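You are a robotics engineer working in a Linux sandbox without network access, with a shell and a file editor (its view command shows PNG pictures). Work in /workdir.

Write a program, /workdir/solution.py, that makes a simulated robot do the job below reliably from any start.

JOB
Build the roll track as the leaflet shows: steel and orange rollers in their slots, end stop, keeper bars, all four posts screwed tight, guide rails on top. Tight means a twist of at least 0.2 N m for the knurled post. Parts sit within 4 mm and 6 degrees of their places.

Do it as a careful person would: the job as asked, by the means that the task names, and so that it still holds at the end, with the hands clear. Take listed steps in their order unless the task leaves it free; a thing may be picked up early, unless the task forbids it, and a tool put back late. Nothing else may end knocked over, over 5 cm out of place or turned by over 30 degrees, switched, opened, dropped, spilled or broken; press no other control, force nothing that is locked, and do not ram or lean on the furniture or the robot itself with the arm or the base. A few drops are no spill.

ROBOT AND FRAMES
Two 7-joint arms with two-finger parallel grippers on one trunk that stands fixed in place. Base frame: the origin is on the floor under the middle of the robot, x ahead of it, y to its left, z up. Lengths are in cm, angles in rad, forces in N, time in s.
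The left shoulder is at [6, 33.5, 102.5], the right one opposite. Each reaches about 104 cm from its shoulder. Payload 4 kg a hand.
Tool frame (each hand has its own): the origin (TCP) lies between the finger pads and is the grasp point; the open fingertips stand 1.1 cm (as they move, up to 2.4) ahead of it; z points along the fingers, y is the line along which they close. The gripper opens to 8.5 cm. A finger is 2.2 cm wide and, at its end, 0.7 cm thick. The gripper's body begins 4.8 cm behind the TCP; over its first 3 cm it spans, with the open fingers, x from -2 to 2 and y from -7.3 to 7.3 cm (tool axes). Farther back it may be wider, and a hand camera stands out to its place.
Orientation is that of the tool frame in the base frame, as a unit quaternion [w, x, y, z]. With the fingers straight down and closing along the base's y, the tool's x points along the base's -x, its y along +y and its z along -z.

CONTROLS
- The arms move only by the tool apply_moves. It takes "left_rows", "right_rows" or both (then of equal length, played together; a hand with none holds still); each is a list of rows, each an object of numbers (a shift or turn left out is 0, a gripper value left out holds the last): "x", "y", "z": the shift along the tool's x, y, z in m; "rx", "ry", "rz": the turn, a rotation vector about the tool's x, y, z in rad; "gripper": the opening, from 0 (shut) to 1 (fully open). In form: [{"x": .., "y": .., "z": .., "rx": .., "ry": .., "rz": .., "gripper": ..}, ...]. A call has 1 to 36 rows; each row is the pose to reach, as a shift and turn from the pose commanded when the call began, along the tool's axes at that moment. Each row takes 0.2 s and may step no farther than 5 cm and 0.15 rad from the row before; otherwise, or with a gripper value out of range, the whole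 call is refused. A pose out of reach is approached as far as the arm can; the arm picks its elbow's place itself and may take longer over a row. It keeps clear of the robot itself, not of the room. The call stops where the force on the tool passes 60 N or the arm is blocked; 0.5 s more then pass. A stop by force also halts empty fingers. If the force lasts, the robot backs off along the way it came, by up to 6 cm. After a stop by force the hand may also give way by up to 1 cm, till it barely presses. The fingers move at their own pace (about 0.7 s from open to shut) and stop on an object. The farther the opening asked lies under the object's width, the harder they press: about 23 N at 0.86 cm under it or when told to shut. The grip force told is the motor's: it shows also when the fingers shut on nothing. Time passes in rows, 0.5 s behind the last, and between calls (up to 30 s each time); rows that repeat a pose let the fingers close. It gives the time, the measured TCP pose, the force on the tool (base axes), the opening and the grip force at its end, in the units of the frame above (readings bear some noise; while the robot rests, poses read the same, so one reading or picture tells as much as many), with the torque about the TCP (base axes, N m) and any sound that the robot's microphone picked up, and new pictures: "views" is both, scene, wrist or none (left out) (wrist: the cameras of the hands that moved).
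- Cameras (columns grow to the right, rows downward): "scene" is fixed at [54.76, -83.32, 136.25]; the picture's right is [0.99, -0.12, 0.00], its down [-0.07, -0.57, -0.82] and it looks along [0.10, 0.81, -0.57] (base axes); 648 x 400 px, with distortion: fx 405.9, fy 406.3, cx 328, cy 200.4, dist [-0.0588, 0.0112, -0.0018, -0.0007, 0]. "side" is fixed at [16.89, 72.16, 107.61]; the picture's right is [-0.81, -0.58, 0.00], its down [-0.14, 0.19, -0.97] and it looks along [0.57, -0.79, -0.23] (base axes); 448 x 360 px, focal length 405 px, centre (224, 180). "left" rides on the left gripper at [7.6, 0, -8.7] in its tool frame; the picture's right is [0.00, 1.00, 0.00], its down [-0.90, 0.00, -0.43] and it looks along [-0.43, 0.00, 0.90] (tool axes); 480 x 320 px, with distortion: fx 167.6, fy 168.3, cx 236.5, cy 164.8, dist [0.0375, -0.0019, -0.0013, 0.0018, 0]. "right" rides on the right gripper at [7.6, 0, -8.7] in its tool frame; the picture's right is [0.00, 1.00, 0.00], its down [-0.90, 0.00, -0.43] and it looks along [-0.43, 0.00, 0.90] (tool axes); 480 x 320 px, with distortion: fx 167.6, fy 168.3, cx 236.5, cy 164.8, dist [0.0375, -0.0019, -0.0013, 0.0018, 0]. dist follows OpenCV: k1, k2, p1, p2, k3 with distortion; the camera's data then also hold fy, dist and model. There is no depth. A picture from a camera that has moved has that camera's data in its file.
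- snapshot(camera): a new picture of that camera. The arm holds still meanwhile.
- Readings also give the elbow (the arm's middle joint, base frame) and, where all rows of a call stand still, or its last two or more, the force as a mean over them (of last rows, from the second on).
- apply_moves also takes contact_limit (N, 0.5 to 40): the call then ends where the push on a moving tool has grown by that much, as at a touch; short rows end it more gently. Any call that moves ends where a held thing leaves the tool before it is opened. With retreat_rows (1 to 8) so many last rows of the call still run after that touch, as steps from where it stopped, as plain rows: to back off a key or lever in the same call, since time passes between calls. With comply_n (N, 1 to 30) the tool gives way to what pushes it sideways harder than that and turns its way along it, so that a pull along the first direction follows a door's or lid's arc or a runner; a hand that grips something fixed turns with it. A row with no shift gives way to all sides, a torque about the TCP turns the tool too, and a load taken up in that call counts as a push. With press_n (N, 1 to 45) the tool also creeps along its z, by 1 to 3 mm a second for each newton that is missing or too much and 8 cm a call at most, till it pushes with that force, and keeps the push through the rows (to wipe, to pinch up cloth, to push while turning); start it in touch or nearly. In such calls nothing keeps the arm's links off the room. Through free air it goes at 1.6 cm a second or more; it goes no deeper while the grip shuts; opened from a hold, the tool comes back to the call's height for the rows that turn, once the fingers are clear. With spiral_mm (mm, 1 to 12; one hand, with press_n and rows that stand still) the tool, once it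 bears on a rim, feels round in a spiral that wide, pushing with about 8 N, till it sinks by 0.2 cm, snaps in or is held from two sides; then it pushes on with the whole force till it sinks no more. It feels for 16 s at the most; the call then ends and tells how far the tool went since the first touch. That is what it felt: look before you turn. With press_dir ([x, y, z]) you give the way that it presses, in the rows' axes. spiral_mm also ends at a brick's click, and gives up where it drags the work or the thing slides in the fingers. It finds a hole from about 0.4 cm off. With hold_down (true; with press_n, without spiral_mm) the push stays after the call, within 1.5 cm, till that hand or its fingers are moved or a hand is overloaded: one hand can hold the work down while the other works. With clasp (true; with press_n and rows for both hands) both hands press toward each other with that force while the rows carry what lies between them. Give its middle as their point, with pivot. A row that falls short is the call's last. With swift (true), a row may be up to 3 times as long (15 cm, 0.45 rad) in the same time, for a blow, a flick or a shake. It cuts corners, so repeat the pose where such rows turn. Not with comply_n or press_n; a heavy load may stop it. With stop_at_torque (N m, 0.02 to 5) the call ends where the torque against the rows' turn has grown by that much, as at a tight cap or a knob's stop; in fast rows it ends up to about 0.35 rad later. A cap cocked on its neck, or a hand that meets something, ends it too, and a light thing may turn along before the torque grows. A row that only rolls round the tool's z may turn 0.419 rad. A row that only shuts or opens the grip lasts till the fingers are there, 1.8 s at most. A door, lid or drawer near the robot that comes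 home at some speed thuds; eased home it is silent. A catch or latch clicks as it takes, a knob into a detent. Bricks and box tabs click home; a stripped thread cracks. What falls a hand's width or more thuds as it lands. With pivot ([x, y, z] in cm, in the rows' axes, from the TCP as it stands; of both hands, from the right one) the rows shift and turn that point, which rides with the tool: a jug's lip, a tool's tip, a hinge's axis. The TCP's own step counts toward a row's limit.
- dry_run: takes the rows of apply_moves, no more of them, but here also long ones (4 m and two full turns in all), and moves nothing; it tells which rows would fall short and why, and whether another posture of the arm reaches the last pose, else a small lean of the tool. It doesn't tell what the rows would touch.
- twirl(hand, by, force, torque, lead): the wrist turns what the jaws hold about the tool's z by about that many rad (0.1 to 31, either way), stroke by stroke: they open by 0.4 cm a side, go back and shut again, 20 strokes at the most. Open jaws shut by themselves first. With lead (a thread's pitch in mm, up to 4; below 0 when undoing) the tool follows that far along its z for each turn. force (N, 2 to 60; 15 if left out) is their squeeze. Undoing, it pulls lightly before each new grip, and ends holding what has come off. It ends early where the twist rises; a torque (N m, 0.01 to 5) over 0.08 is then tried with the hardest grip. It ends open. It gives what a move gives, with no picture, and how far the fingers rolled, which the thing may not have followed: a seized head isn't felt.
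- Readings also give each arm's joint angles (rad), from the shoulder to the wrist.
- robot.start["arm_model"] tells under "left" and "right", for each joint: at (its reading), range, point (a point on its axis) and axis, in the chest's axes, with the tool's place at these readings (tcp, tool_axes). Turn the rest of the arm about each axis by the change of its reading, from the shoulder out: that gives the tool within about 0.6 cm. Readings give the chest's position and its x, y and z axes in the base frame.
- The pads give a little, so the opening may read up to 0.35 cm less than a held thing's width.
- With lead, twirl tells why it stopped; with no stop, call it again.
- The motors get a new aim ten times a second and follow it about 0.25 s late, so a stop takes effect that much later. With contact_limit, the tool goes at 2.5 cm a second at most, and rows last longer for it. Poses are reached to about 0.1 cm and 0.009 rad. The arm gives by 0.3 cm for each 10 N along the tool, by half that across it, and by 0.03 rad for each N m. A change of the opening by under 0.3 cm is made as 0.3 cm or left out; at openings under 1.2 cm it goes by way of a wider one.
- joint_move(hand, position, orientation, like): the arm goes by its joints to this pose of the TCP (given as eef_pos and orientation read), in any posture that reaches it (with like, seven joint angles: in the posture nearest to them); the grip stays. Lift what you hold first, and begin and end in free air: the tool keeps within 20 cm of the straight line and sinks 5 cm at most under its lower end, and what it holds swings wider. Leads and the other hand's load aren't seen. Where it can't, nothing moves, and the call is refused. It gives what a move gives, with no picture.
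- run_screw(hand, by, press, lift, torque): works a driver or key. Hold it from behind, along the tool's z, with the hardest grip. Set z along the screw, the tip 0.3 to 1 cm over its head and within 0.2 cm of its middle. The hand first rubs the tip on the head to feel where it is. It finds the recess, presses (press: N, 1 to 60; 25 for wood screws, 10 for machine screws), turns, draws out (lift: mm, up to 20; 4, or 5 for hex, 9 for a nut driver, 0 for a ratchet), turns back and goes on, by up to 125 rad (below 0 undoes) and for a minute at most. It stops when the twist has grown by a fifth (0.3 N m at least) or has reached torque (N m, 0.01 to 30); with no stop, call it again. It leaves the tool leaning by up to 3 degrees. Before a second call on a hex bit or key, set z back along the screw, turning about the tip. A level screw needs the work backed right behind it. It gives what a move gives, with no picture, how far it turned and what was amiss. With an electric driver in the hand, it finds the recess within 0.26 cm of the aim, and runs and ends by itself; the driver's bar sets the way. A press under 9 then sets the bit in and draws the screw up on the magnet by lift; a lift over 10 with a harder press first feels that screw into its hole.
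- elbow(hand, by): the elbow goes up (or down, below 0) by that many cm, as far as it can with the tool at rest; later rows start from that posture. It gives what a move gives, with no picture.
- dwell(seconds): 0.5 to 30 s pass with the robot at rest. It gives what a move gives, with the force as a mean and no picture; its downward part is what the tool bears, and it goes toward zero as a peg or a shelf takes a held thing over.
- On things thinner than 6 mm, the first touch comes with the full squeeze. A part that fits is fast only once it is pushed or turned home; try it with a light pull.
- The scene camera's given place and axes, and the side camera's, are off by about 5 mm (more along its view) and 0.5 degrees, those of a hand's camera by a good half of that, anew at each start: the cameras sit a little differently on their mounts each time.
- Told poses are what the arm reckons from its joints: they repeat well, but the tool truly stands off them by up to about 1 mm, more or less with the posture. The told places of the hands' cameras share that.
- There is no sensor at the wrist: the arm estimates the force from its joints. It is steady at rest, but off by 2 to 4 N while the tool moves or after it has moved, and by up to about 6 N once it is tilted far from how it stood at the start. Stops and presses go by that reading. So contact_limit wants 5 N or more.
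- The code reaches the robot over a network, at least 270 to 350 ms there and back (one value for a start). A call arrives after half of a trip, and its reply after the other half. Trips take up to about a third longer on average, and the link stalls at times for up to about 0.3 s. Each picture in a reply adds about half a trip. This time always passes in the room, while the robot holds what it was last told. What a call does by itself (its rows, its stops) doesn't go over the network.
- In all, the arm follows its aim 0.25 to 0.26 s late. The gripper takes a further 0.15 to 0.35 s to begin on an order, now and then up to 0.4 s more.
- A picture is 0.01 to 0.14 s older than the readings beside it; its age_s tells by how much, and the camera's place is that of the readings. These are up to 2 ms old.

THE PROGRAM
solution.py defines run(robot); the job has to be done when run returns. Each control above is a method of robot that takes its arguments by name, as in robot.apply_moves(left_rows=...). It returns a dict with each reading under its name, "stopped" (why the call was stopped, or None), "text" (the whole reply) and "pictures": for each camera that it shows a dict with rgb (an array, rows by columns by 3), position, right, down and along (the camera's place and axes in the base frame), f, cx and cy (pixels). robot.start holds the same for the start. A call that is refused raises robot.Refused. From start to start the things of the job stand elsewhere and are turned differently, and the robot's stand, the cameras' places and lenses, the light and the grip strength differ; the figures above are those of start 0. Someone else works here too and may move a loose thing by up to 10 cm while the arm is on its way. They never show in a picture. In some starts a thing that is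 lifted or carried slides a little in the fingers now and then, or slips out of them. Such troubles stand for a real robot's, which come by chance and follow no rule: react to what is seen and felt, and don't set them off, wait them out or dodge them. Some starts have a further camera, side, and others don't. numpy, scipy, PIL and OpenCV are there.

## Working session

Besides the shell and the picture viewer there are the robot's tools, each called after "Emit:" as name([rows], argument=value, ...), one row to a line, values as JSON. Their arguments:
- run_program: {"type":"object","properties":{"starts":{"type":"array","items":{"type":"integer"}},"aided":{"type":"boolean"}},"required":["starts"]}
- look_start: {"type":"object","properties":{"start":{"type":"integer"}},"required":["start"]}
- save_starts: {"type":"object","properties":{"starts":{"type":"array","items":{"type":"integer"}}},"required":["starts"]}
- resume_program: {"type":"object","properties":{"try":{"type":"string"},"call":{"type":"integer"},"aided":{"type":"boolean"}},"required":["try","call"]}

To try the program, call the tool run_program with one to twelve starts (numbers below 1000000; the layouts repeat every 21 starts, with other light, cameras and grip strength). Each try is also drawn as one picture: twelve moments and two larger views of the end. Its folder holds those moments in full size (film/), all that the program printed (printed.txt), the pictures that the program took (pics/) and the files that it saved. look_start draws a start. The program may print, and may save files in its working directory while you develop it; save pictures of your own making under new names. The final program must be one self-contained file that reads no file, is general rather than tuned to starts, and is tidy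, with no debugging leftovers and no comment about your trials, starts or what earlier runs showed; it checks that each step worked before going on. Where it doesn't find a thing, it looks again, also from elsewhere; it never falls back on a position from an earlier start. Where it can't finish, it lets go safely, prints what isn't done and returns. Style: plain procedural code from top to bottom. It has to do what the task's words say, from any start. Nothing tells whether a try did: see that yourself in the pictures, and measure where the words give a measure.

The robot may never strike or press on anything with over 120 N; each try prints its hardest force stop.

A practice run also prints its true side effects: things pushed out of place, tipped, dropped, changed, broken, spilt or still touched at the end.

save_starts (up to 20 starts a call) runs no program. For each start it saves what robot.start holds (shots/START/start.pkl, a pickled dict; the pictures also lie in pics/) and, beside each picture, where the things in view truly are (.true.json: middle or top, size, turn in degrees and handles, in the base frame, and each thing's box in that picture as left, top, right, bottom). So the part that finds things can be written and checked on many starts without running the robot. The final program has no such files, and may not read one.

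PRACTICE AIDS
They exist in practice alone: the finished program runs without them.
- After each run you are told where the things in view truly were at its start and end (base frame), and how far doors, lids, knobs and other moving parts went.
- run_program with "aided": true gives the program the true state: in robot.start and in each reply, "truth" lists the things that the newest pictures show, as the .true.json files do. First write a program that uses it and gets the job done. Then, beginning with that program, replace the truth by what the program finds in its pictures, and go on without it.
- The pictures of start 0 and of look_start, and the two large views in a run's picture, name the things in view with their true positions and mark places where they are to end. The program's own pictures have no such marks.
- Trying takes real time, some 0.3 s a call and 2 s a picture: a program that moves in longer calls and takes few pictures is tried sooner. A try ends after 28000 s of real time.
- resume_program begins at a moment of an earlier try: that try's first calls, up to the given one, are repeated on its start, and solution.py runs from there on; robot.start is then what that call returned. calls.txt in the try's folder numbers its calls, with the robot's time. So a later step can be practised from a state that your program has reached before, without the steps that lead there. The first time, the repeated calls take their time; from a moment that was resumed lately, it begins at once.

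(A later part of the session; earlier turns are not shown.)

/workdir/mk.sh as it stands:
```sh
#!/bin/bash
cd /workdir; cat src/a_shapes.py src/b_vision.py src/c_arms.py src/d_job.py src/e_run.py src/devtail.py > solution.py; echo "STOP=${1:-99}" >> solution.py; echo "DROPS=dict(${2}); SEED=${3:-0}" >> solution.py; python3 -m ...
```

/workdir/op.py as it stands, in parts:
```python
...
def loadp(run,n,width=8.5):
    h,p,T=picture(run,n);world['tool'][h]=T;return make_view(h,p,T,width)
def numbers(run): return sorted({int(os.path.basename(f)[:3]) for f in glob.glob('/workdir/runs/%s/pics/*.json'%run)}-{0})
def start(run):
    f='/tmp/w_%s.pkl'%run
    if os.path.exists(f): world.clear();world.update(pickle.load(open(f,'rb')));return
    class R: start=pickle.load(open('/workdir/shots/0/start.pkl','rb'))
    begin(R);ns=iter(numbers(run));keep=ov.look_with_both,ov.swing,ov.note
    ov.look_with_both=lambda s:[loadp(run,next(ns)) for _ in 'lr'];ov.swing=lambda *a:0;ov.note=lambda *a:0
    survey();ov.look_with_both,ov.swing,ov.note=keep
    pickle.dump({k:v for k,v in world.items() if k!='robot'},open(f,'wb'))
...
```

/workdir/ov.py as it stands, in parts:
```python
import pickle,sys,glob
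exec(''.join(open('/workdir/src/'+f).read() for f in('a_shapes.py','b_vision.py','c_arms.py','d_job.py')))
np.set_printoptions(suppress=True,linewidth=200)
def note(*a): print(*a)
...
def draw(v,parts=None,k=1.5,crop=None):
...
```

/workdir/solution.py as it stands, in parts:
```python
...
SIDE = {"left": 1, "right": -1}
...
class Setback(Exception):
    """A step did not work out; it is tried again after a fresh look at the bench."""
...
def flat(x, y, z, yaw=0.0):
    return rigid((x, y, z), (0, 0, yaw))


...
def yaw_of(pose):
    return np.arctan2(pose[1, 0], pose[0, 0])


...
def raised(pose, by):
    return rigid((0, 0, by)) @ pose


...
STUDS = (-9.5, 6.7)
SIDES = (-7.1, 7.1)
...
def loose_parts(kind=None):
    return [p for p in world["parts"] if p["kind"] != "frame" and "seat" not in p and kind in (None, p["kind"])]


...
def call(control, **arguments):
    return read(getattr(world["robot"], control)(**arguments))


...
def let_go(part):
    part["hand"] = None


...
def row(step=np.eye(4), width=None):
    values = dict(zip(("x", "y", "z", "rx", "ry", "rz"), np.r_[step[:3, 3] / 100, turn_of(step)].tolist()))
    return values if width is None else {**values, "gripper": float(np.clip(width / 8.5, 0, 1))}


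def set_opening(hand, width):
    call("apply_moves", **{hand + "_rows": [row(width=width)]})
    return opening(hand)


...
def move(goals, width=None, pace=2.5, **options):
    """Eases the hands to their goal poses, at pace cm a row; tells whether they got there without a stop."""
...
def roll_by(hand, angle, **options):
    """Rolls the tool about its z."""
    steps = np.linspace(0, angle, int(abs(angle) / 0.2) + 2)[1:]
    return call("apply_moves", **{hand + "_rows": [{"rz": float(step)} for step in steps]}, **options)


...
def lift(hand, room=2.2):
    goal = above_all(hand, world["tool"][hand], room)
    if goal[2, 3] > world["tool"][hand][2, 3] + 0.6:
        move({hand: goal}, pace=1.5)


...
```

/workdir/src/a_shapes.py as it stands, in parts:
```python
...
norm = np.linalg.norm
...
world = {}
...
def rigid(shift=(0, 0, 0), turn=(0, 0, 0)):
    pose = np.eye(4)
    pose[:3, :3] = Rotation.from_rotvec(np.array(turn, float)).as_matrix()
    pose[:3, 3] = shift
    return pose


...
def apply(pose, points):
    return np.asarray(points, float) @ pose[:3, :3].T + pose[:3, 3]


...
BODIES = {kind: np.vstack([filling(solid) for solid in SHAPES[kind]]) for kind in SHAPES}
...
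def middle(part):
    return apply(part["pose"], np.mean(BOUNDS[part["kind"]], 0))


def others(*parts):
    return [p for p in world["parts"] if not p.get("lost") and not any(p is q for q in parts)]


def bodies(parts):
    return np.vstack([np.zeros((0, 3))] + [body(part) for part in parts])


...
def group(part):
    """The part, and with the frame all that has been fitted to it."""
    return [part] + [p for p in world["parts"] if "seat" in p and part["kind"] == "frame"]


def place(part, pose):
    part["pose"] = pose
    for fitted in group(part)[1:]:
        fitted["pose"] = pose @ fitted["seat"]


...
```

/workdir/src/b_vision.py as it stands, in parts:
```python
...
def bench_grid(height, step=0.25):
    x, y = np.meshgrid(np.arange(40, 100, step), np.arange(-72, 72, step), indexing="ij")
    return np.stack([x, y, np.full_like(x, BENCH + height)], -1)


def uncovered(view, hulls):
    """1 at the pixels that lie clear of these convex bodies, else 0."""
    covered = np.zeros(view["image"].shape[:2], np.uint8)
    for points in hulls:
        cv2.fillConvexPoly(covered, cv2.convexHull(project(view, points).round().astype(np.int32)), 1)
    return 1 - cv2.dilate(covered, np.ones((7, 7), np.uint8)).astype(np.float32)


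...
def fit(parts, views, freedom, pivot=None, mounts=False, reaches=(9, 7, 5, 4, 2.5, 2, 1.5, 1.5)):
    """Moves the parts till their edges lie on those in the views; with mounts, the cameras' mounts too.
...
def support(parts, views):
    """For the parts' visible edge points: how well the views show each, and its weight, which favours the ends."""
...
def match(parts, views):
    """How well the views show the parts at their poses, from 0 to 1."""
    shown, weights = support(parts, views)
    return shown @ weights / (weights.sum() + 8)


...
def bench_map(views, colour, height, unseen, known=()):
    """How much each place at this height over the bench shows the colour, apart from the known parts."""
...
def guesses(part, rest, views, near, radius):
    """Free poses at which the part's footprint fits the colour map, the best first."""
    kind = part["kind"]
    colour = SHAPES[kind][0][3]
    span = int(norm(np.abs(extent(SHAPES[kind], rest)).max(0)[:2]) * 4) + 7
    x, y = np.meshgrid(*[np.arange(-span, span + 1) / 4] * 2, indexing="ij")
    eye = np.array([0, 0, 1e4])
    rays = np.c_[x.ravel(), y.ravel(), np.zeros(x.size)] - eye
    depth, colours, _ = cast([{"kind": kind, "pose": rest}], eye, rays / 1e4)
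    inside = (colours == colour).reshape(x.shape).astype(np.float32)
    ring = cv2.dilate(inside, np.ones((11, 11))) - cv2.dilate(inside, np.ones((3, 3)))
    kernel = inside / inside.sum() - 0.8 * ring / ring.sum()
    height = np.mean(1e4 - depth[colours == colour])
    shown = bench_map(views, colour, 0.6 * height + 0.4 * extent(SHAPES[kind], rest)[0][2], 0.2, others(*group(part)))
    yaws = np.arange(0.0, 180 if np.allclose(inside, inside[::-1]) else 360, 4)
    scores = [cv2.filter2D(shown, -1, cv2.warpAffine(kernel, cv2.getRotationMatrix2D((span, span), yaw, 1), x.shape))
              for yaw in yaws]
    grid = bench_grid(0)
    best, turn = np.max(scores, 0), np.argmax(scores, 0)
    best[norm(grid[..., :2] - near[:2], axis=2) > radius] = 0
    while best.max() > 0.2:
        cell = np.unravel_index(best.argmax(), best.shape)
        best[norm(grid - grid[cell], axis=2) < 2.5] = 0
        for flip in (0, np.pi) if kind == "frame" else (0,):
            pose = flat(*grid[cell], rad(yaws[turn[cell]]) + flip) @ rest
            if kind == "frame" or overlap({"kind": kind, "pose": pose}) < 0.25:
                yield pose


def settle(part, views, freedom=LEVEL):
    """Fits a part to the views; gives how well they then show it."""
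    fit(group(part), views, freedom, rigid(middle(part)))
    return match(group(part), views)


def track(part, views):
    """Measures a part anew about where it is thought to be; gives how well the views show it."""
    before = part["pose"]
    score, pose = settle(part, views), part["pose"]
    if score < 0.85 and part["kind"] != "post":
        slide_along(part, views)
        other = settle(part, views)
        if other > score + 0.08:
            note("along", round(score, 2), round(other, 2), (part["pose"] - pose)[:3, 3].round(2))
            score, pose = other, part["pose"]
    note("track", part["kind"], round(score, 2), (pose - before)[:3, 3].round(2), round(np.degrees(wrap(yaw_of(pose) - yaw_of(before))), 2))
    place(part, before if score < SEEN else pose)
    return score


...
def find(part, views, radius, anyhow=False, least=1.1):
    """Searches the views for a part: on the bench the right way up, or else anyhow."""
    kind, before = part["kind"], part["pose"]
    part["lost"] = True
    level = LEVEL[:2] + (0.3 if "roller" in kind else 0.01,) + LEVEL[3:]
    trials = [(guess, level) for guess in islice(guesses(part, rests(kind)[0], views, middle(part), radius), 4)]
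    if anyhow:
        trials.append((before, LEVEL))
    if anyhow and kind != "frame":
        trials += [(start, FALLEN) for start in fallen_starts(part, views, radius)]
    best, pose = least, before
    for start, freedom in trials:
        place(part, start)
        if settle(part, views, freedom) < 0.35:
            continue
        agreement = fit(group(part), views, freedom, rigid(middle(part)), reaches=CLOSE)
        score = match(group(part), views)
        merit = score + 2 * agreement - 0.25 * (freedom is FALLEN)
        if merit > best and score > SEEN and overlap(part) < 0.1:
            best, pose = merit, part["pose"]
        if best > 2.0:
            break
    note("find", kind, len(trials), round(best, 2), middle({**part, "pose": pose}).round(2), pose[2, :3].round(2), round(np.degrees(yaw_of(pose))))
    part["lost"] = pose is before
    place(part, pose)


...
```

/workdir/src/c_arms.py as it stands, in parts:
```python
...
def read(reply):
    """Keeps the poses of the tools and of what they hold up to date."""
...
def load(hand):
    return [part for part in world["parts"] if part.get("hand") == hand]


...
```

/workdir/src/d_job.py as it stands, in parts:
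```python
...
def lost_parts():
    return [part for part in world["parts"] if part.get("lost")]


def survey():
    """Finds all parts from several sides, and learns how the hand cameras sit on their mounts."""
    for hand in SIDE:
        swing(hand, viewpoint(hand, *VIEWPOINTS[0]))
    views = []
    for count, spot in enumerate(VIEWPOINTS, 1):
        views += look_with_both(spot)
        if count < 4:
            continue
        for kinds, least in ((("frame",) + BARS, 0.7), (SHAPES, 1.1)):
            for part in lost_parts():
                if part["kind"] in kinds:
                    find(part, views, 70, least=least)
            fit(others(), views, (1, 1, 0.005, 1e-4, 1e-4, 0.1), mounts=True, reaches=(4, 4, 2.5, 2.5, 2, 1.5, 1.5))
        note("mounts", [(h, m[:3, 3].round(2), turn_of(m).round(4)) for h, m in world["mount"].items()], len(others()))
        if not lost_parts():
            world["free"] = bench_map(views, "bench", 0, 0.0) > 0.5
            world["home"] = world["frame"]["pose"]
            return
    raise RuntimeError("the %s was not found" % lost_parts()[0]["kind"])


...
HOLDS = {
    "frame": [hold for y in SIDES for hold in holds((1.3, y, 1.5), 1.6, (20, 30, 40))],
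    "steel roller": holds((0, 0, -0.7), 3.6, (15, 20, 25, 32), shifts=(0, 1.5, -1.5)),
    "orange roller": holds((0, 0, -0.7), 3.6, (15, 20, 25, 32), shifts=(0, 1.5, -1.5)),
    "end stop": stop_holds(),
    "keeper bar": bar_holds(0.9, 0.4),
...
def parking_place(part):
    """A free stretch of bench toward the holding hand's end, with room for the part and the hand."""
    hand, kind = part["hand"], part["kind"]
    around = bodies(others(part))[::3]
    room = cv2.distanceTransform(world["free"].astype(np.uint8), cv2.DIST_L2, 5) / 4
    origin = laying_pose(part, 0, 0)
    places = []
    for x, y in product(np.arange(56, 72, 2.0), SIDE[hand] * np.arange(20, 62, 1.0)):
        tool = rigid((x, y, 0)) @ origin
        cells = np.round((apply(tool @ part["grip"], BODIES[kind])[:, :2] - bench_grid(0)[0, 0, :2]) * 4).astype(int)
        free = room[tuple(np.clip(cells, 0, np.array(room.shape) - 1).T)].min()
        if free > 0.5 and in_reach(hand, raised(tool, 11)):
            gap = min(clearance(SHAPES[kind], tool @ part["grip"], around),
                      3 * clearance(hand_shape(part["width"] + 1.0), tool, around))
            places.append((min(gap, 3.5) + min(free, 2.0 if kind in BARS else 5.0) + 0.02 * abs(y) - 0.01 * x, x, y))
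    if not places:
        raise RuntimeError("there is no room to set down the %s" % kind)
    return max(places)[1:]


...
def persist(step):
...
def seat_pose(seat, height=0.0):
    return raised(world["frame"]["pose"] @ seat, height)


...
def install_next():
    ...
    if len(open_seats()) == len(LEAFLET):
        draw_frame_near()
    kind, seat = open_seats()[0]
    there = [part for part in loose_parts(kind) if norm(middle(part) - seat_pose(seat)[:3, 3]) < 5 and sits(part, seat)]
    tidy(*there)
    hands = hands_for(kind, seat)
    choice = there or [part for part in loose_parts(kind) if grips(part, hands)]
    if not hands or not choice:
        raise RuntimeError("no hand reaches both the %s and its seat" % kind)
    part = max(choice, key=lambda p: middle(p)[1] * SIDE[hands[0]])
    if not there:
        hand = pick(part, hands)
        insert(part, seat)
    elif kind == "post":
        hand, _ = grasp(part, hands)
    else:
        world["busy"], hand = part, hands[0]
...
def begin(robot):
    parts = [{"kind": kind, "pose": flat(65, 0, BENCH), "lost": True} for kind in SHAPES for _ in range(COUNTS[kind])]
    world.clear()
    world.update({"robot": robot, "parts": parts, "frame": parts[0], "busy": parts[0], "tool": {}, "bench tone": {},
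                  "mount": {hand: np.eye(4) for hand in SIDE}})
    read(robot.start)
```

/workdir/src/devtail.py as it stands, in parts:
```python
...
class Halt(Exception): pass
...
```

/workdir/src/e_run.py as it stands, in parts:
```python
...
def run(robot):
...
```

```bash
cd /workdir; cp -r src src_v2; python3 - <<'E'
import re
def sub(f,a,b):
    s=open('src/'+f).read();assert s.count(a)==1,(f,a);open('src/'+f,'w').write(s.replace(a,b))
sub('b_vision.py','''    """Fits a part to the views; gives how well they then show it."""
    fit(group(part), views, freedom, rigid(middle(part)))
    return match(group(part), views)
''','''    """Fits a part to the views; gives how well they then show it, and how closely the edges agree."""
    agreement = fit(group(part), views, freedom, rigid(middle(part)))
    return match(group(part), views), agreement
''')
sub('b_vision.py','''    score, pose = settle(part, views), part["pose"]
''','''    (score, agreement), pose = settle(part, views), part["pose"]
''')
sub('b_vision.py','''        other = settle(part, views)
        if other > score + 0.08:
            note("along", round(score, 2), round(other, 2), (part["pose"] - pose)[:3, 3].round(2))
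''','''        other, closer = settle(part, views)
        if other > score + 0.05 and closer > agreement + 0.03:
            note("along", round(score, 2), round(other, 2), round(agreement, 2), round(closer, 2), (part["pose"] - pose)[:3, 3].round(2))
''')
sub('b_vision.py','''        if settle(part, views, freedom) < 0.35:''','''        if settle(part, views, freedom)[0] < 0.35:''')
sub('d_job.py','''    """Finds all parts from several sides, and learns how the hand cameras sit on their mounts."""''','''    """Looks from several sides. The long parts show how the cameras sit on their mounts; then all are searched."""''')
sub('d_job.py','''            for part in lost_parts():
                if part["kind"] in kinds:
                    find(part, views, 70, least=least)
''','''            for part in world["parts"]:
                part["lost"] = True
            for part in lost_parts():
                if part["kind"] in kinds:
                    find(part, views, 150, least=least)
''')
E
cat > t_109.py <<'E'
from op import *
import ov,sys,time,io,contextlib
from multiprocessing import Pool
def one(run):
    class R: start=pickle.load(open('/workdir/shots/0/start.pkl','rb'))
    begin(R);ns=iter(numbers(run));L=[]
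    ov.look_with_both=lambda s:[loadp(run,next(ns)) for _ in 'lr'];ov.swing=lambda *a:0
    ov.note=lambda *a:L.append(a)
    t=time.process_time();survey()
    k=int(run.split('start')[1])%21
    T=[]
    for f in glob.glob('/workdir/shots/%d/pics/*.true.json'%k): T+=json.load(open(f))['things']
    err=[min(norm(middle(p)[:2]-t['centre'][:2]) for t in T if p['kind'].split()[-1] in t['name']) for p in world['parts']]
    return '%s %.0fs worst %.2f  first %s second %s'%(run,time.process_time()-t,max(err),[float(a[3]) for a in L[:5]],[float(a[3]) for a in L[5:20]])
with Pool(4) as P:
    for r in P.imap(one,['023_start%d'%i for i in range(100,112)]): print(r)
E
nproc; OMP_NUM_THREADS=1 python3 t_109.py
```

```text
2
023_start100 19s worst 0.20  first [1.59, 1.94, 1.85, 2.1, 2.0] second [2.17, 2.08, 2.17, 2.02, 2.26, 2.17, 2.65, 2.59, 2.68, 2.77, 2.69, 2.42, 2.29, 1.97, 2.02]
023_start101 20s worst 0.23  first [1.04, 1.62, 1.23, 1.76, 1.48] second [2.01, 2.04, 1.98, 1.97, 2.24, 2.06, 2.12, 2.5, 2.3, 2.49, 2.35, 2.09, 2.09, 1.88, 1.85]
023_start102 19s worst 0.21  first [1.21, 1.65, 1.2, 1.83, 1.27] second [2.19, 2.15, 2.29, 1.97, 2.23, 2.09, 2.56, 2.59, 2.67, 2.68, 2.81, 2.35, 2.02, 2.01, 2.03]
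023_start103 20s worst 0.27  first [1.64, 2.1, 1.54, 2.35, 1.76] second [2.16, 2.03, 1.92, 1.72, 2.19, 2.04, 2.39, 2.64, 2.49, 2.68, 2.78, 2.17, 2.24, 2.04, 2.15]
023_start104 40s worst 0.29  first [1.22, 1.98, 1.7, 1.97, 1.78] second [2.1, 2.05, 2.16, 1.99, 2.09, 2.12, 1.1, 2.61, 2.59, 2.72, 2.68, 2.02, 2.22, 1.99, 1.86]
023_start105 20s worst 0.32  first [1.28, 2.4, 1.8, 2.5, 1.75] second [2.1, 2.1, 2.14, 2.04, 2.24, 2.09, 2.46, 2.54, 2.63, 2.63, 2.7, 2.28, 2.31, 1.99, 1.94]
023_start106 22s worst 0.25  first [1.61, 1.97, 1.93, 2.04, 1.98] second [2.14, 2.05, 1.97, 1.96, 2.13, 2.09, 2.51, 2.55, 2.61, 2.6, 2.73, 2.23, 2.05, 2.3, 1.9]
023_start107 19s worst 0.21  first [1.27, 2.03, 1.31, 2.18, 1.68] second [2.12, 2.1, 2.01, 2.08, 2.24, 2.14, 2.42, 2.68, 2.58, 2.68, 2.78, 2.12, 2.12, 2.3, 2.2]
023_start108 22s worst 0.29  first [1.13, 1.71, 1.57, 1.97, 1.58] second [1.99, 1.98, 1.94, 1.86, 2.11, 2.03, 2.54, 2.42, 2.58, 2.37, 2.72, 2.04, 2.36, 1.92, 1.79]
023_start109 19s worst 0.23  first [1.65, 2.21, 1.5, 2.29, 1.64] second [2.14, 2.23, 2.02, 2.06, 2.23, 2.12, 2.43, 2.5, 2.49, 2.7, 2.62, 2.12, 2.21, 2.32, 2.02]
023_start110 25s worst 0.26  first [1.32, 1.66, 1.48, 1.79, 1.66] second [1.98, 1.94, 1.76, 1.71, 2.02, 1.97, 2.28, 2.29, 2.23, 2.18, 2.33, 2.01, 2.16, 1.69, 1.68]
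023_start111 20s worst 0.24  first [1.56, 2.33, 2.16, 2.22, 2.13] second [2.0, 1.82, 1.8, 1.76, 2.03, 1.97, 2.42, 2.35, 2.46, 2.3, 2.64, 2.2, 1.99, 1.84, 1.7]
```

```bash
cd /workdir; python3 - <<'E'
import json,glob,numpy as np
for k in range(21):
    T={}
    for f in glob.glob('shots/%d/pics/*.true.json'%k):
        for t in json.load(open(f))['things']: T[(t['name'],tuple(t['centre']))]=t
    o=[]
    for (n,c),t in T.items():
        if not any(w in n for w in('roller','post','keeper','rail','frame','bench')): o.append('%s %s%s'%(n[:14],np.round(c[:2]).astype(int).tolist(),(' %s %d'%(np.round(t['size'][:2]).astype(int).tolist(),t['yaw'])) if 'leaf' in n else ''))
    print(k,'; '.join(o))
E
cat > t_104.py <<'E'
from op import *
import ov
run='023_start104'
start(run)
V=[loadp(run,n) for n in numbers(run)[:10]]
e=[p for p in world['parts'] if p['kind']=='end stop'][0];print(middle(e))
for v in V: print(v['hand'],len(support([e],[v])[0]),round(match([e],[v]),2))
m=bench_map(V[:8],'iron',3,0.2)
b=cv2.resize((m*255).clip(0,255).astype('u1')[::-1,::-1],None,fx=2.5,fy=2.5)
cv2.imwrite('pics/a.png',np.vstack([np.hstack([draw(V[i],[e]) for i in (1,7)]),np.dstack([b]*3)]))
E
python3 t_104.py
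```

```text
0 end stop [76, -42]
1 end stop [76, -40]
2 end stop [73, -37]
3 end stop [66, -40]
4 end stop [87, -40]
5 end stop [66, -40]
6 end stop [68, -39]
7 end stop [77, -39]
8 end stop [76, -36]
9 end stop [72, -40]
10 end stop [71, -40]
11 end stop [76, -42]
12 end stop [68, -38]
13 end stop [68, -40]
14 end stop [75, -37]
15 end stop [76, -42]
16 end stop [64, -39]
17 end stop [71, -42]
18 end stop [62, -41]
19 end stop [70, -41]
20 end stop [71, -38]
[ 71.11192836 -38.66753407  76.51416216]
left 0 0.0
right 62 0.88
left 0 0.0
right 62 0.87
left 0 0.0
right 70 0.87
left 0 0.0
right 30 0.79
left 0 0.0
right 35 0.81
```

View /workdir/pics/a.png

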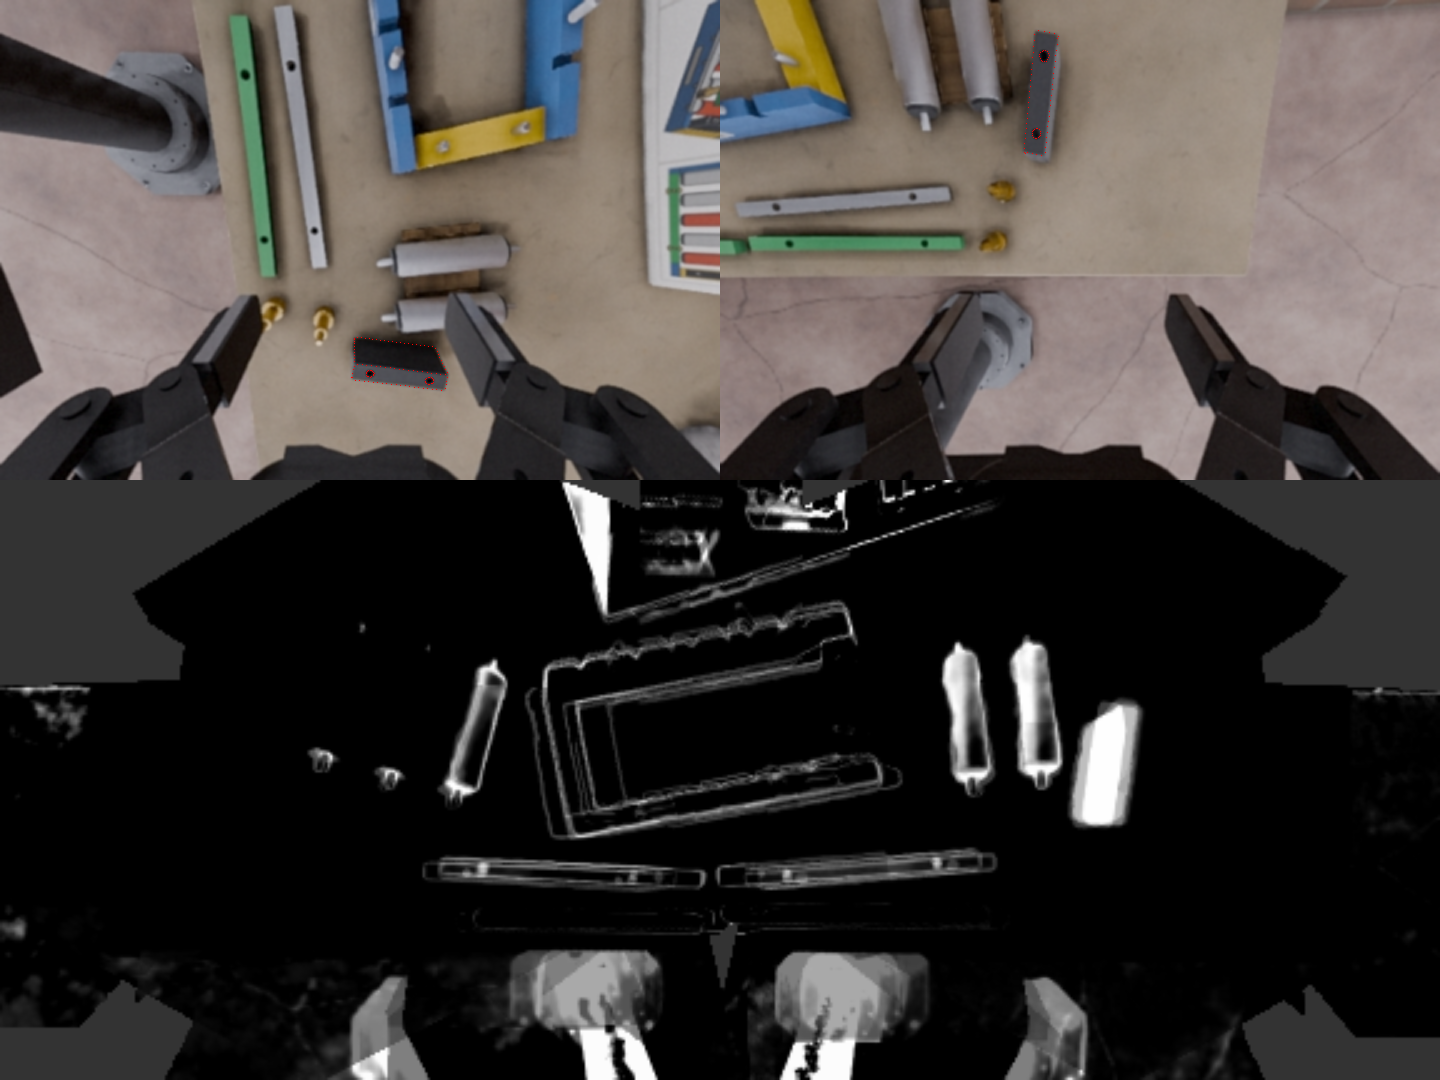

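```bash
cd /workdir; cat > sub.py <<'E'
def sub(f,a,b):
    s=open('/workdir/src/'+f).read();assert s.count(a)==1,(f,a,s.count(a));open('/workdir/src/'+f,'w').write(s.replace(a,b))
E
python3 - <<'E'
from sub import sub
sub('b_vision.py','''def uncovered(view, hulls):''','''def cells(points):
    """The indices of the cells of the bench grid under these points."""
    grid = bench_grid(0)
    return tuple(np.clip(np.round((points - grid[0, 0])[:, :2] * 4).astype(int), 0, np.array(grid.shape[:2]) - 1).T)


def uncovered(view, hulls):''')
sub('b_vision.py','''    best, turn = np.max(scores, 0), np.argmax(scores, 0)
''','''    best, turn = np.max(scores, 0) * world["ground"], np.argmax(scores, 0)
''')
sub('b_vision.py','''middle(part), radius), 4)]''','''middle(part), radius), 8)]''')
sub('d_job.py','''            world["free"] = bench_map(views, "bench", 0, 0.0) > 0.5
            world["home"] = world["frame"]["pose"]
            return
''','''            world["home"] = world["frame"]["pose"]
            return chart_bench(views)
''')
sub('d_job.py','''def survey():
''','''def chart_bench(views):
    """Notes where the bench is bare, and the ground on which parts can come to lie: that and the kit's own place."""
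    free = (bench_map(views, "bench", 0, 0.0) > 0.5).astype(np.uint8)
    kit = np.zeros_like(free)
    kit[cells(bodies(others()))] = 1
    world["free"] = free
    world["ground"] = cv2.morphologyEx(free, cv2.MORPH_CLOSE, np.ones((21, 21))) | cv2.dilate(kit, np.ones((25, 25)))


def survey():
''')
sub('d_job.py','''    room = cv2.distanceTransform(world["free"].astype(np.uint8), cv2.DIST_L2, 5) / 4''','''    room = cv2.distanceTransform(world["free"], cv2.DIST_L2, 5) / 4''')
sub('d_job.py','''        cells = np.round((apply(tool @ part["grip"], BODIES[kind])[:, :2] - bench_grid(0)[0, 0, :2]) * 4).astype(int)
        free = room[tuple(np.clip(cells, 0, np.array(room.shape) - 1).T)].min()
''','''        free = room[cells(apply(tool @ part["grip"], BODIES[kind]))].min()
''')
sub('d_job.py','''"bench tone": {},
                  "mount"''','''"bench tone": {},
                  "ground": 1, "mount"''')
E
sed -i 's/^    return .%s %.0fs worst/    np.save("\/tmp\/g_%s.npy"%run,world["ground"]*120+world["free"]*120)\n&/; s/Pool(4)/Pool(2)/' t_109.py
OMP_NUM_THREADS=1 python3 t_109.py | cut -c1-200; python3 - <<'E'
import numpy as np,cv2
g=[np.pad(np.load('/tmp/g_023_start%d.npy'%i)[::-1,::-1],3,constant_values=60) for i in range(100,112)]
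a=np.vstack([np.hstack(g[i:i+3]) for i in range(0,12,3)]).astype('u1')
cv2.imwrite('pics/a.png',cv2.resize(a,None,fx=.75,fy=.75,interpolation=cv2.INTER_AREA))
E
```

```text
023_start100 20s worst 0.20  first [1.59, 1.94, 1.85, 2.1, 2.0] second [2.17, 2.08, 2.17, 2.02, 2.26, 2.17, 2.65, 2.59, 2.68, 2.77, 2.69, 2.42, 2.29, 1.97, 2.02]
023_start101 23s worst 0.23  first [1.04, 1.62, 1.23, 1.76, 1.48] second [2.01, 2.04, 1.98, 1.97, 2.24, 2.06, 2.12, 2.5, 2.3, 2.49, 2.35, 2.09, 2.09, 1.88, 1.85]
023_start102 21s worst 0.21  first [1.21, 1.65, 1.32, 1.83, 1.27] second [2.19, 2.15, 2.29, 1.97, 2.23, 2.09, 2.56, 2.58, 2.67, 2.68, 2.8, 2.35, 2.02, 2.01, 2.03]
023_start103 21s worst 0.27  first [1.64, 2.1, 1.54, 2.35, 1.76] second [2.16, 2.03, 1.92, 1.72, 2.19, 2.04, 2.39, 2.64, 2.49, 2.68, 2.78, 2.17, 2.24, 2.04, 2.15]
023_start104 25s worst 0.30  first [1.22, 1.98, 1.7, 1.97, 1.78] second [2.1, 2.05, 2.16, 1.99, 2.09, 2.12, 2.47, 2.61, 2.59, 2.72, 2.68, 2.02, 2.22, 1.99, 1.86]
023_start105 23s worst 0.32  first [1.28, 2.4, 1.8, 2.5, 1.75] second [2.1, 2.1, 2.14, 2.04, 2.24, 2.09, 2.46, 2.54, 2.63, 2.63, 2.7, 2.28, 2.31, 1.99, 1.94]
023_start106 24s worst 0.25  first [1.61, 1.97, 1.93, 2.04, 1.98] second [2.14, 2.05, 1.97, 1.96, 2.13, 2.09, 2.51, 2.55, 2.61, 2.6, 2.73, 2.23, 2.05, 2.3, 1.9]
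023_start107 20s worst 0.21  first [1.27, 2.03, 1.31, 2.18, 1.68] second [2.12, 2.1, 2.01, 2.08, 2.24, 2.14, 2.42, 2.68, 2.58, 2.68, 2.78, 2.12, 2.12, 2.3, 2.2]
023_start108 28s worst 0.29  first [1.13, 1.71, 1.57, 1.97, 1.58] second [1.99, 1.98, 1.94, 1.86, 2.11, 2.03, 2.54, 2.42, 2.58, 2.37, 2.72, 2.04, 2.36, 1.92, 1.79]
023_start109 21s worst 0.23  first [1.65, 2.21, 1.5, 2.29, 1.64] second [2.14, 2.24, 2.02, 2.06, 2.23, 2.12, 2.43, 2.5, 2.49, 2.7, 2.62, 2.12, 2.21, 2.32, 2.02]
023_start110 35s worst 0.26  first [1.32, 1.66, 1.48, 1.79, 1.66] second [1.98, 1.94, 1.76, 1.71, 2.02, 1.97, 2.28, 2.29, 2.23, 2.18, 2.33, 2.01, 2.16, 1.69, 1.68]
023_start111 24s worst 0.24  first [1.56, 2.33, 2.16, 2.22, 2.13] second [2.0, 1.82, 1.8, 1.76, 2.03, 1.97, 2.42, 2.35, 2.46, 2.3, 2.64, 2.2, 1.99, 1.84, 1.7]
```

View /workdir/pics/a.png

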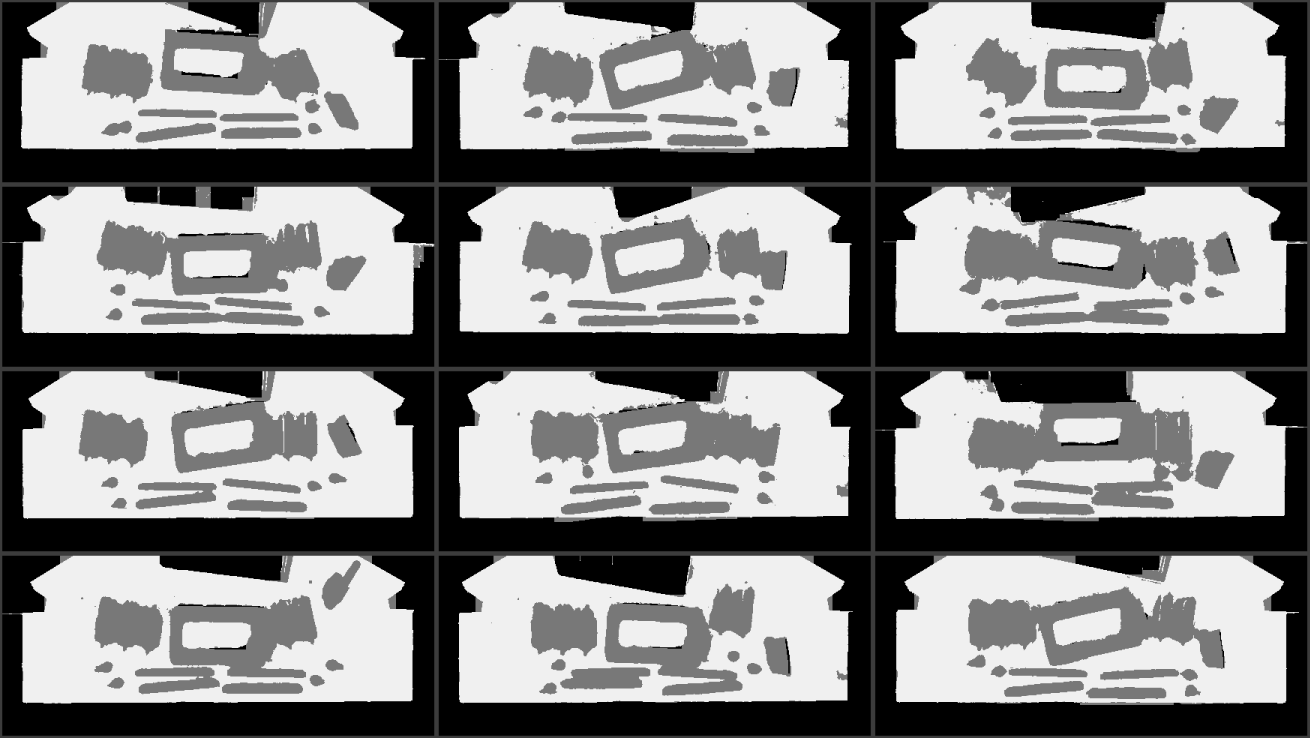

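```bash
cd /workdir; python3 - <<'E'
from sub import sub
sub('d_job.py','''cv2.morphologyEx(free, cv2.MORPH_CLOSE, np.ones((21, 21))) | cv2.dilate(kit, np.ones((25, 25)))''','''cv2.morphologyEx(free | cv2.dilate(kit, np.ones((25, 25))), cv2.MORPH_CLOSE, np.ones((21, 21)))''')
sub('d_job.py','''        raise RuntimeError("no hand reaches both the %s and its seat" % kind)''','''        world["busy"] = loose_parts(kind)[0]
        raise Setback("no hand reaches both the %s and its seat" % kind)''')
E
cat > exp1.py <<'E'

def draw_frame_near():
    global LEAFLET
    near = min(SIDES, key=lambda y: seat_pose(flat(0, y, 0))[0, 3])
def build():
    global LEAFLET
    near = min(SIDES, key=lambda y: seat_pose(flat(0, y, 0))[0, 3])
    LEAFLET = [("keeper bar", flat(-1.4, near, 4.5)), ("post", flat(STUDS[0], near, 5.4))]
    persist(install_next); persist(install_next); raise Halt()
def truth(hand):
    r = call("apply_moves", **{hand + "_rows": [row()]}, views="wrist")
    T = world["tool"][hand]
    ps = [t for t in r.get('truth', []) if 'post' in t['name'] and norm(np.array(t['centre'][:2]) - T[:2, 3]) < 3]
    fr = [t['yaw'] for t in r.get('truth', []) if 'frame' in t['name']]
    note('TRUTH', [(t['yaw'], t['centre'][2]) for t in ps], fr, 'tool yaw %.1f' % np.degrees(yaw_of(T)), 'Tz', r[hand + '_ft_torque'][2], 'grip', r[hand + '_grasp_force'])
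def tighten(part, seat, hand):
    roll = world["reply"][hand + "_joint angles"][6]
    knurl = (seat_pose(seat) @ HOLDS["post"][0]["tool"])[2, 3]
    let_go(part); truth(hand)
    def back(by): set_opening(hand, 4.0); roll_by(hand, SIDE[hand] * (roll - world["reply"][hand + "_joint angles"][6]) - by)
    for by in (15., 10.):
        call("twirl", hand=hand, by=by, lead=1.0, force=30, torque=0.35); set_opening(hand, 4.0)
        move({hand: raised(world["tool"][hand], knurl - world["tool"][hand][2, 3])}, pace=0.25, contact_limit=8)
    for g in range(3):
        back(1.2); truth(hand); set_opening(hand, 0)
        for k in range(6):
            roll_by(hand, 0.4); truth(hand)
    for w, ladder in ((0, (.15, .2, .25, .3, .35, .4, .5)), (4, (.05, .1, .15, .2))):
        for lim in ladder:
            back(0.7); set_opening(hand, w); r = roll_by(hand, 1.4, stop_at_torque=lim)
            note('LADDER', w, lim, bool(r['stopped']), r[hand + '_ft_torque'][2], r['stopped'])
    back(0.7); truth(hand)
    call("twirl", hand=hand, by=3., lead=0.01, force=60, torque=1.0); truth(hand)
    lift(hand)
E
./mk.sh 99; cat exp1.py >> solution.py
```

```text
(no output)
```

Emit:
run_program(starts=[104,107,111,106], aided=true)

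```text
start 104: the program ran to its end; ended at 436 s after 158 calls; force stops 0; side effects: none; picture: runs/024_start104/film.png
truly, at the start (base frame, cm): track frame middle [75.1, 0.9, 77.3], turned -79.0 degrees; steel roller middle [74.6, 24.9, 76.4], turned -105.0 degrees; steel roller middle [77.1, -31.6, 76.4], turned -84.0 degrees; rubber brake roller middle [78.3, 38.4, 76.4], turned -105.0 degrees; steel roller middle [76.4, -24.6, 76.4], turned -84.0 degrees; rubber brake roller middle [76.4, 31.6, 76.4], turned -105.0 degrees; end stop middle [71.2, -38.4, 76.5], turned -98.0 degrees; keeper bar middle [60.1, 16.1, 74.4], turned -93.0 degrees; guide rail middle [55.1, 12.2, 74.6], turned -90.0 degrees; keeper bar middle [60.7, -13.9, 74.4], turned -85.0 degrees; guide rail middle [55.7, -14.9, 74.6], turned -90.0 degrees; knurled post middle [55.6, 34.8, 77.0], turned -71.0 degrees; knurled post middle [55.9, -31.9, 77.0], turned -81.0 degrees; knurled post middle [63.0, 37.0, 77.0], turned -106.0 degrees; knurled post middle [62.2, -33.2, 77.0], turned -113.0 degrees; short roller rack middle [76.7, -27.9, 74.5], turned -84.0 degrees
truly, at the end (base frame, cm): track frame middle [75.1, 0.9, 77.3], turned -79.0 degrees; steel roller middle [74.6, 24.9, 76.4], turned -105.0 degrees; steel roller middle [77.1, -31.6, 76.4], turned -84.0 degrees; rubber brake roller middle [78.3, 38.4, 76.4], turned -105.0 degrees; steel roller middle [76.4, -24.6, 76.4], turned -84.0 degrees; rubber brake roller middle [76.4, 31.6, 76.4], turned -105.0 degrees; end stop middle [71.2, -38.4, 76.5], turned -98.0 degrees; keeper bar middle [67.9, 0.8, 78.9], turned -78.0 degrees; guide rail middle [55.1, 12.2, 74.6], turned -90.0 degrees; keeper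 bar middle [60.7, -13.9, 74.4], turned -85.0 degrees; guide rail middle [55.7, -14.9, 74.6], turned -90.0 degrees; knurled post middle [55.6, 34.8, 77.0], turned -71.0 degrees; knurled post middle [55.9, -31.9, 77.0], turned -81.0 degrees; knurled post middle [66.2, 8.8, 82.4], turned -165.0 degrees; knurled post middle [62.2, -33.2, 77.0], turned -113.0 degrees; long roller rack middle [76.5, 31.8, 74.5], turned -105.0 degrees

start 107: the program ran to its end; ended at 416 s after 153 calls; force stops 0; side effects: none; picture: runs/024_start107/film.png
truly, at the start (base frame, cm): track frame middle [76.3, -0.2, 77.3], turned -82.0 degrees; steel roller middle [76.7, 22.1, 76.4], turned -92.0 degrees; steel roller middle [76.3, -28.8, 76.4], turned -99.0 degrees; rubber brake roller middle [77.1, 36.1, 76.4], turned -92.0 degrees; steel roller middle [77.4, -21.9, 76.4], turned -99.0 degrees; rubber brake roller middle [76.9, 29.1, 76.4], turned -92.0 degrees; end stop middle [73.4, -36.7, 76.5], turned -100.0 degrees; keeper bar middle [61.0, 15.1, 74.4], turned -86.0 degrees; guide rail middle [55.3, 17.8, 74.6], turned -83.0 degrees; keeper bar middle [62.0, -15.1, 74.4], turned -98.0 degrees; guide rail middle [54.1, -11.7, 74.6], turned -88.0 degrees; knurled post middle [66.0, 22.1, 77.0], turned -89.0 degrees; knurled post middle [57.3, -36.0, 77.0], turned -105.0 degrees; knurled post middle [64.1, 35.7, 77.0], turned -92.0 degrees; knurled post middle [64.3, -36.5, 77.0], turned -59.0 degrees
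truly, at the end (base frame, cm): track frame middle [76.2, -0.2, 77.3], turned -82.0 degrees; steel roller middle [76.7, 22.1, 76.4], turned -92.0 degrees; steel roller middle [76.3, -28.8, 76.4], turned -99.0 degrees; rubber brake roller middle [77.1, 36.1, 76.4], turned -92.0 degrees; steel roller middle [77.4, -21.9, 76.4], turned -99.0 degrees; rubber brake roller middle [76.9, 29.1, 76.4], turned -92.0 degrees; end stop middle [73.4, -36.7, 76.5], turned -100.0 degrees; keeper bar middle [69.0, 0.1, 78.9], turned -81.0 degrees; guide rail middle [55.3, 17.8, 74.6], turned -83.0 degrees; keeper bar middle [62.0, -15.1, 74.4], turned -98.0 degrees; guide rail middle [54.1, -11.7, 74.6], turned -88.0 degrees; knurled post middle [66.0, 22.1, 77.0], turned -89.0 degrees; knurled post middle [57.3, -36.0, 77.0], turned -105.0 degrees; knurled post middle [67.8, 8.1, 82.4], turned -157.0 degrees; knurled post middle [64.3, -36.5, 77.0], turned -59.0 degrees; long roller rack middle [76.9, 29.3, 74.5], turned -92.0 degrees

start 111: the program ran to its end; ended at 432 s after 156 calls; force stops 0; side effects: none; picture: runs/024_start111/film.png
truly, at the start (base frame, cm): track frame middle [74.6, 0.2, 77.3], turned -77.0 degrees; steel roller middle [76.0, 22.2, 76.4], turned -88.0 degrees; steel roller middle [77.1, -30.9, 76.4], turned -100.0 degrees; rubber brake roller middle [75.7, 36.2, 76.4], turned -88.0 degrees; steel roller middle [78.4, -24.0, 76.4], turned -100.0 degrees; rubber brake roller middle [75.9, 29.2, 76.4], turned -88.0 degrees; end stop middle [68.5, -38.9, 76.5], turned -82.0 degrees; keeper bar middle [60.7, 14.5, 74.4], turned -91.0 degrees; guide rail middle [55.5, 15.7, 74.6], turned -85.0 degrees; keeper bar middle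 [60.2, -16.1, 74.4], turned -87.0 degrees; guide rail middle [54.1, -11.9, 74.6], turned -90.0 degrees; knurled post middle [64.2, 37.0, 77.0], turned -109.0 degrees; knurled post middle [55.0, -33.5, 77.0], turned -72.0 degrees; knurled post middle [61.3, 30.5, 77.0], turned -99.0 degrees; knurled post middle [60.4, -32.6, 77.0], turned -92.0 degrees; short roller rack middle [77.8, -27.3, 74.5], turned -100.0 degrees
truly, at the end (base frame, cm): track frame middle [74.6, 0.2, 77.3], turned -77.0 degrees; steel roller middle [76.0, 22.2, 76.4], turned -88.0 degrees; steel roller middle [77.1, -30.9, 76.4], turned -100.0 degrees; rubber brake roller middle [75.7, 36.2, 76.4], turned -88.0 degrees; steel roller middle [78.4, -24.0, 76.4], turned -100.0 degrees; rubber brake roller middle [75.9, 29.2, 76.4], turned -88.0 degrees; end stop middle [68.5, -38.9, 76.5], turned -82.0 degrees; keeper bar middle [60.7, 14.5, 74.4], turned -91.0 degrees; guide rail middle [55.5, 15.7, 74.6], turned -85.0 degrees; keeper bar middle [67.5, 0.0, 78.9], turned -77.0 degrees; guide rail middle [54.1, -11.9, 74.6], turned -90.0 degrees; knurled post middle [65.5, 7.8, 82.4], turned -174.0 degrees; knurled post middle [55.0, -33.5, 77.0], turned -72.0 degrees; knurled post middle [61.3, 30.5, 77.0], turned -99.0 degrees; knurled post middle [60.4, -32.6, 77.0], turned -92.0 degrees; long roller rack middle [75.9, 29.3, 74.5], turned -88.0 degrees

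start 106: the program ran to its end; ended at 427 s after 157 calls; force stops 0; side effects: none; picture: runs/024_start106/film.png
truly, at the start (base frame, cm): track frame middle [76.4, -1.2, 77.3], turned -81.0 degrees; steel roller middle [75.3, 26.9, 76.4], turned -99.0 degrees; steel roller middle [77.2, -30.1, 76.4], turned -90.0 degrees; rubber brake roller middle [77.5, 40.7, 76.4], turned -99.0 degrees; steel roller middle [77.1, -23.1, 76.4], turned -90.0 degrees; rubber brake roller middle [76.4, 33.8, 76.4], turned -99.0 degrees; end stop middle [76.1, -40.2, 76.5], turned -64.0 degrees; keeper bar middle [61.4, 13.7, 74.4], turned -90.0 degrees; guide rail middle [56.8, 14.1, 74.6], turned -84.0 degrees; keeper bar middle [61.5, -14.7, 74.4], turned -96.0 degrees; guide rail middle [54.9, -16.4, 74.6], turned -92.0 degrees; knurled post middle [55.9, 32.2, 77.0], turned -72.0 degrees; knurled post middle [64.0, -38.7, 77.0], turned -74.0 degrees; knurled post middle [62.9, 34.9, 77.0], turned -67.0 degrees; knurled post middle [61.5, -31.7, 77.0], turned -69.0 degrees; long roller rack middle [76.4, 33.9, 74.5], turned -99.0 degrees
truly, at the end (base frame, cm): track frame middle [76.4, -1.2, 77.3], turned -81.0 degrees; steel roller middle [75.3, 26.9, 76.4], turned -99.0 degrees; steel roller middle [77.2, -30.1, 76.4], turned -90.0 degrees; rubber brake roller middle [77.5, 40.7, 76.4], turned -99.0 degrees; steel roller middle [77.1, -23.1, 76.4], turned -90.0 degrees; rubber brake roller middle [76.4, 33.8, 76.4], turned -99.0 degrees; end stop middle [76.1, -40.2, 76.5], turned -64.0 degrees; keeper bar middle [61.4, 13.7, 74.4], turned -90.0 degrees; guide rail middle [56.8, 14.1, 74.6], turned -84.0 degrees; keeper bar middle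 [69.2, -1.0, 78.9], turned -81.0 degrees; guide rail middle [54.9, -16.4, 74.6], turned -92.0 degrees; knurled post middle [55.9, 32.2, 77.0], turned -72.0 degrees; knurled post middle [64.0, -38.7, 77.0], turned -74.0 degrees; knurled post middle [67.9, 7.1, 82.4], turned -141.0 degrees; knurled post middle [61.5, -31.7, 77.0], turned -69.0 degrees; long roller rack middle [76.4, 33.9, 74.5], turned -99.0 degrees
```

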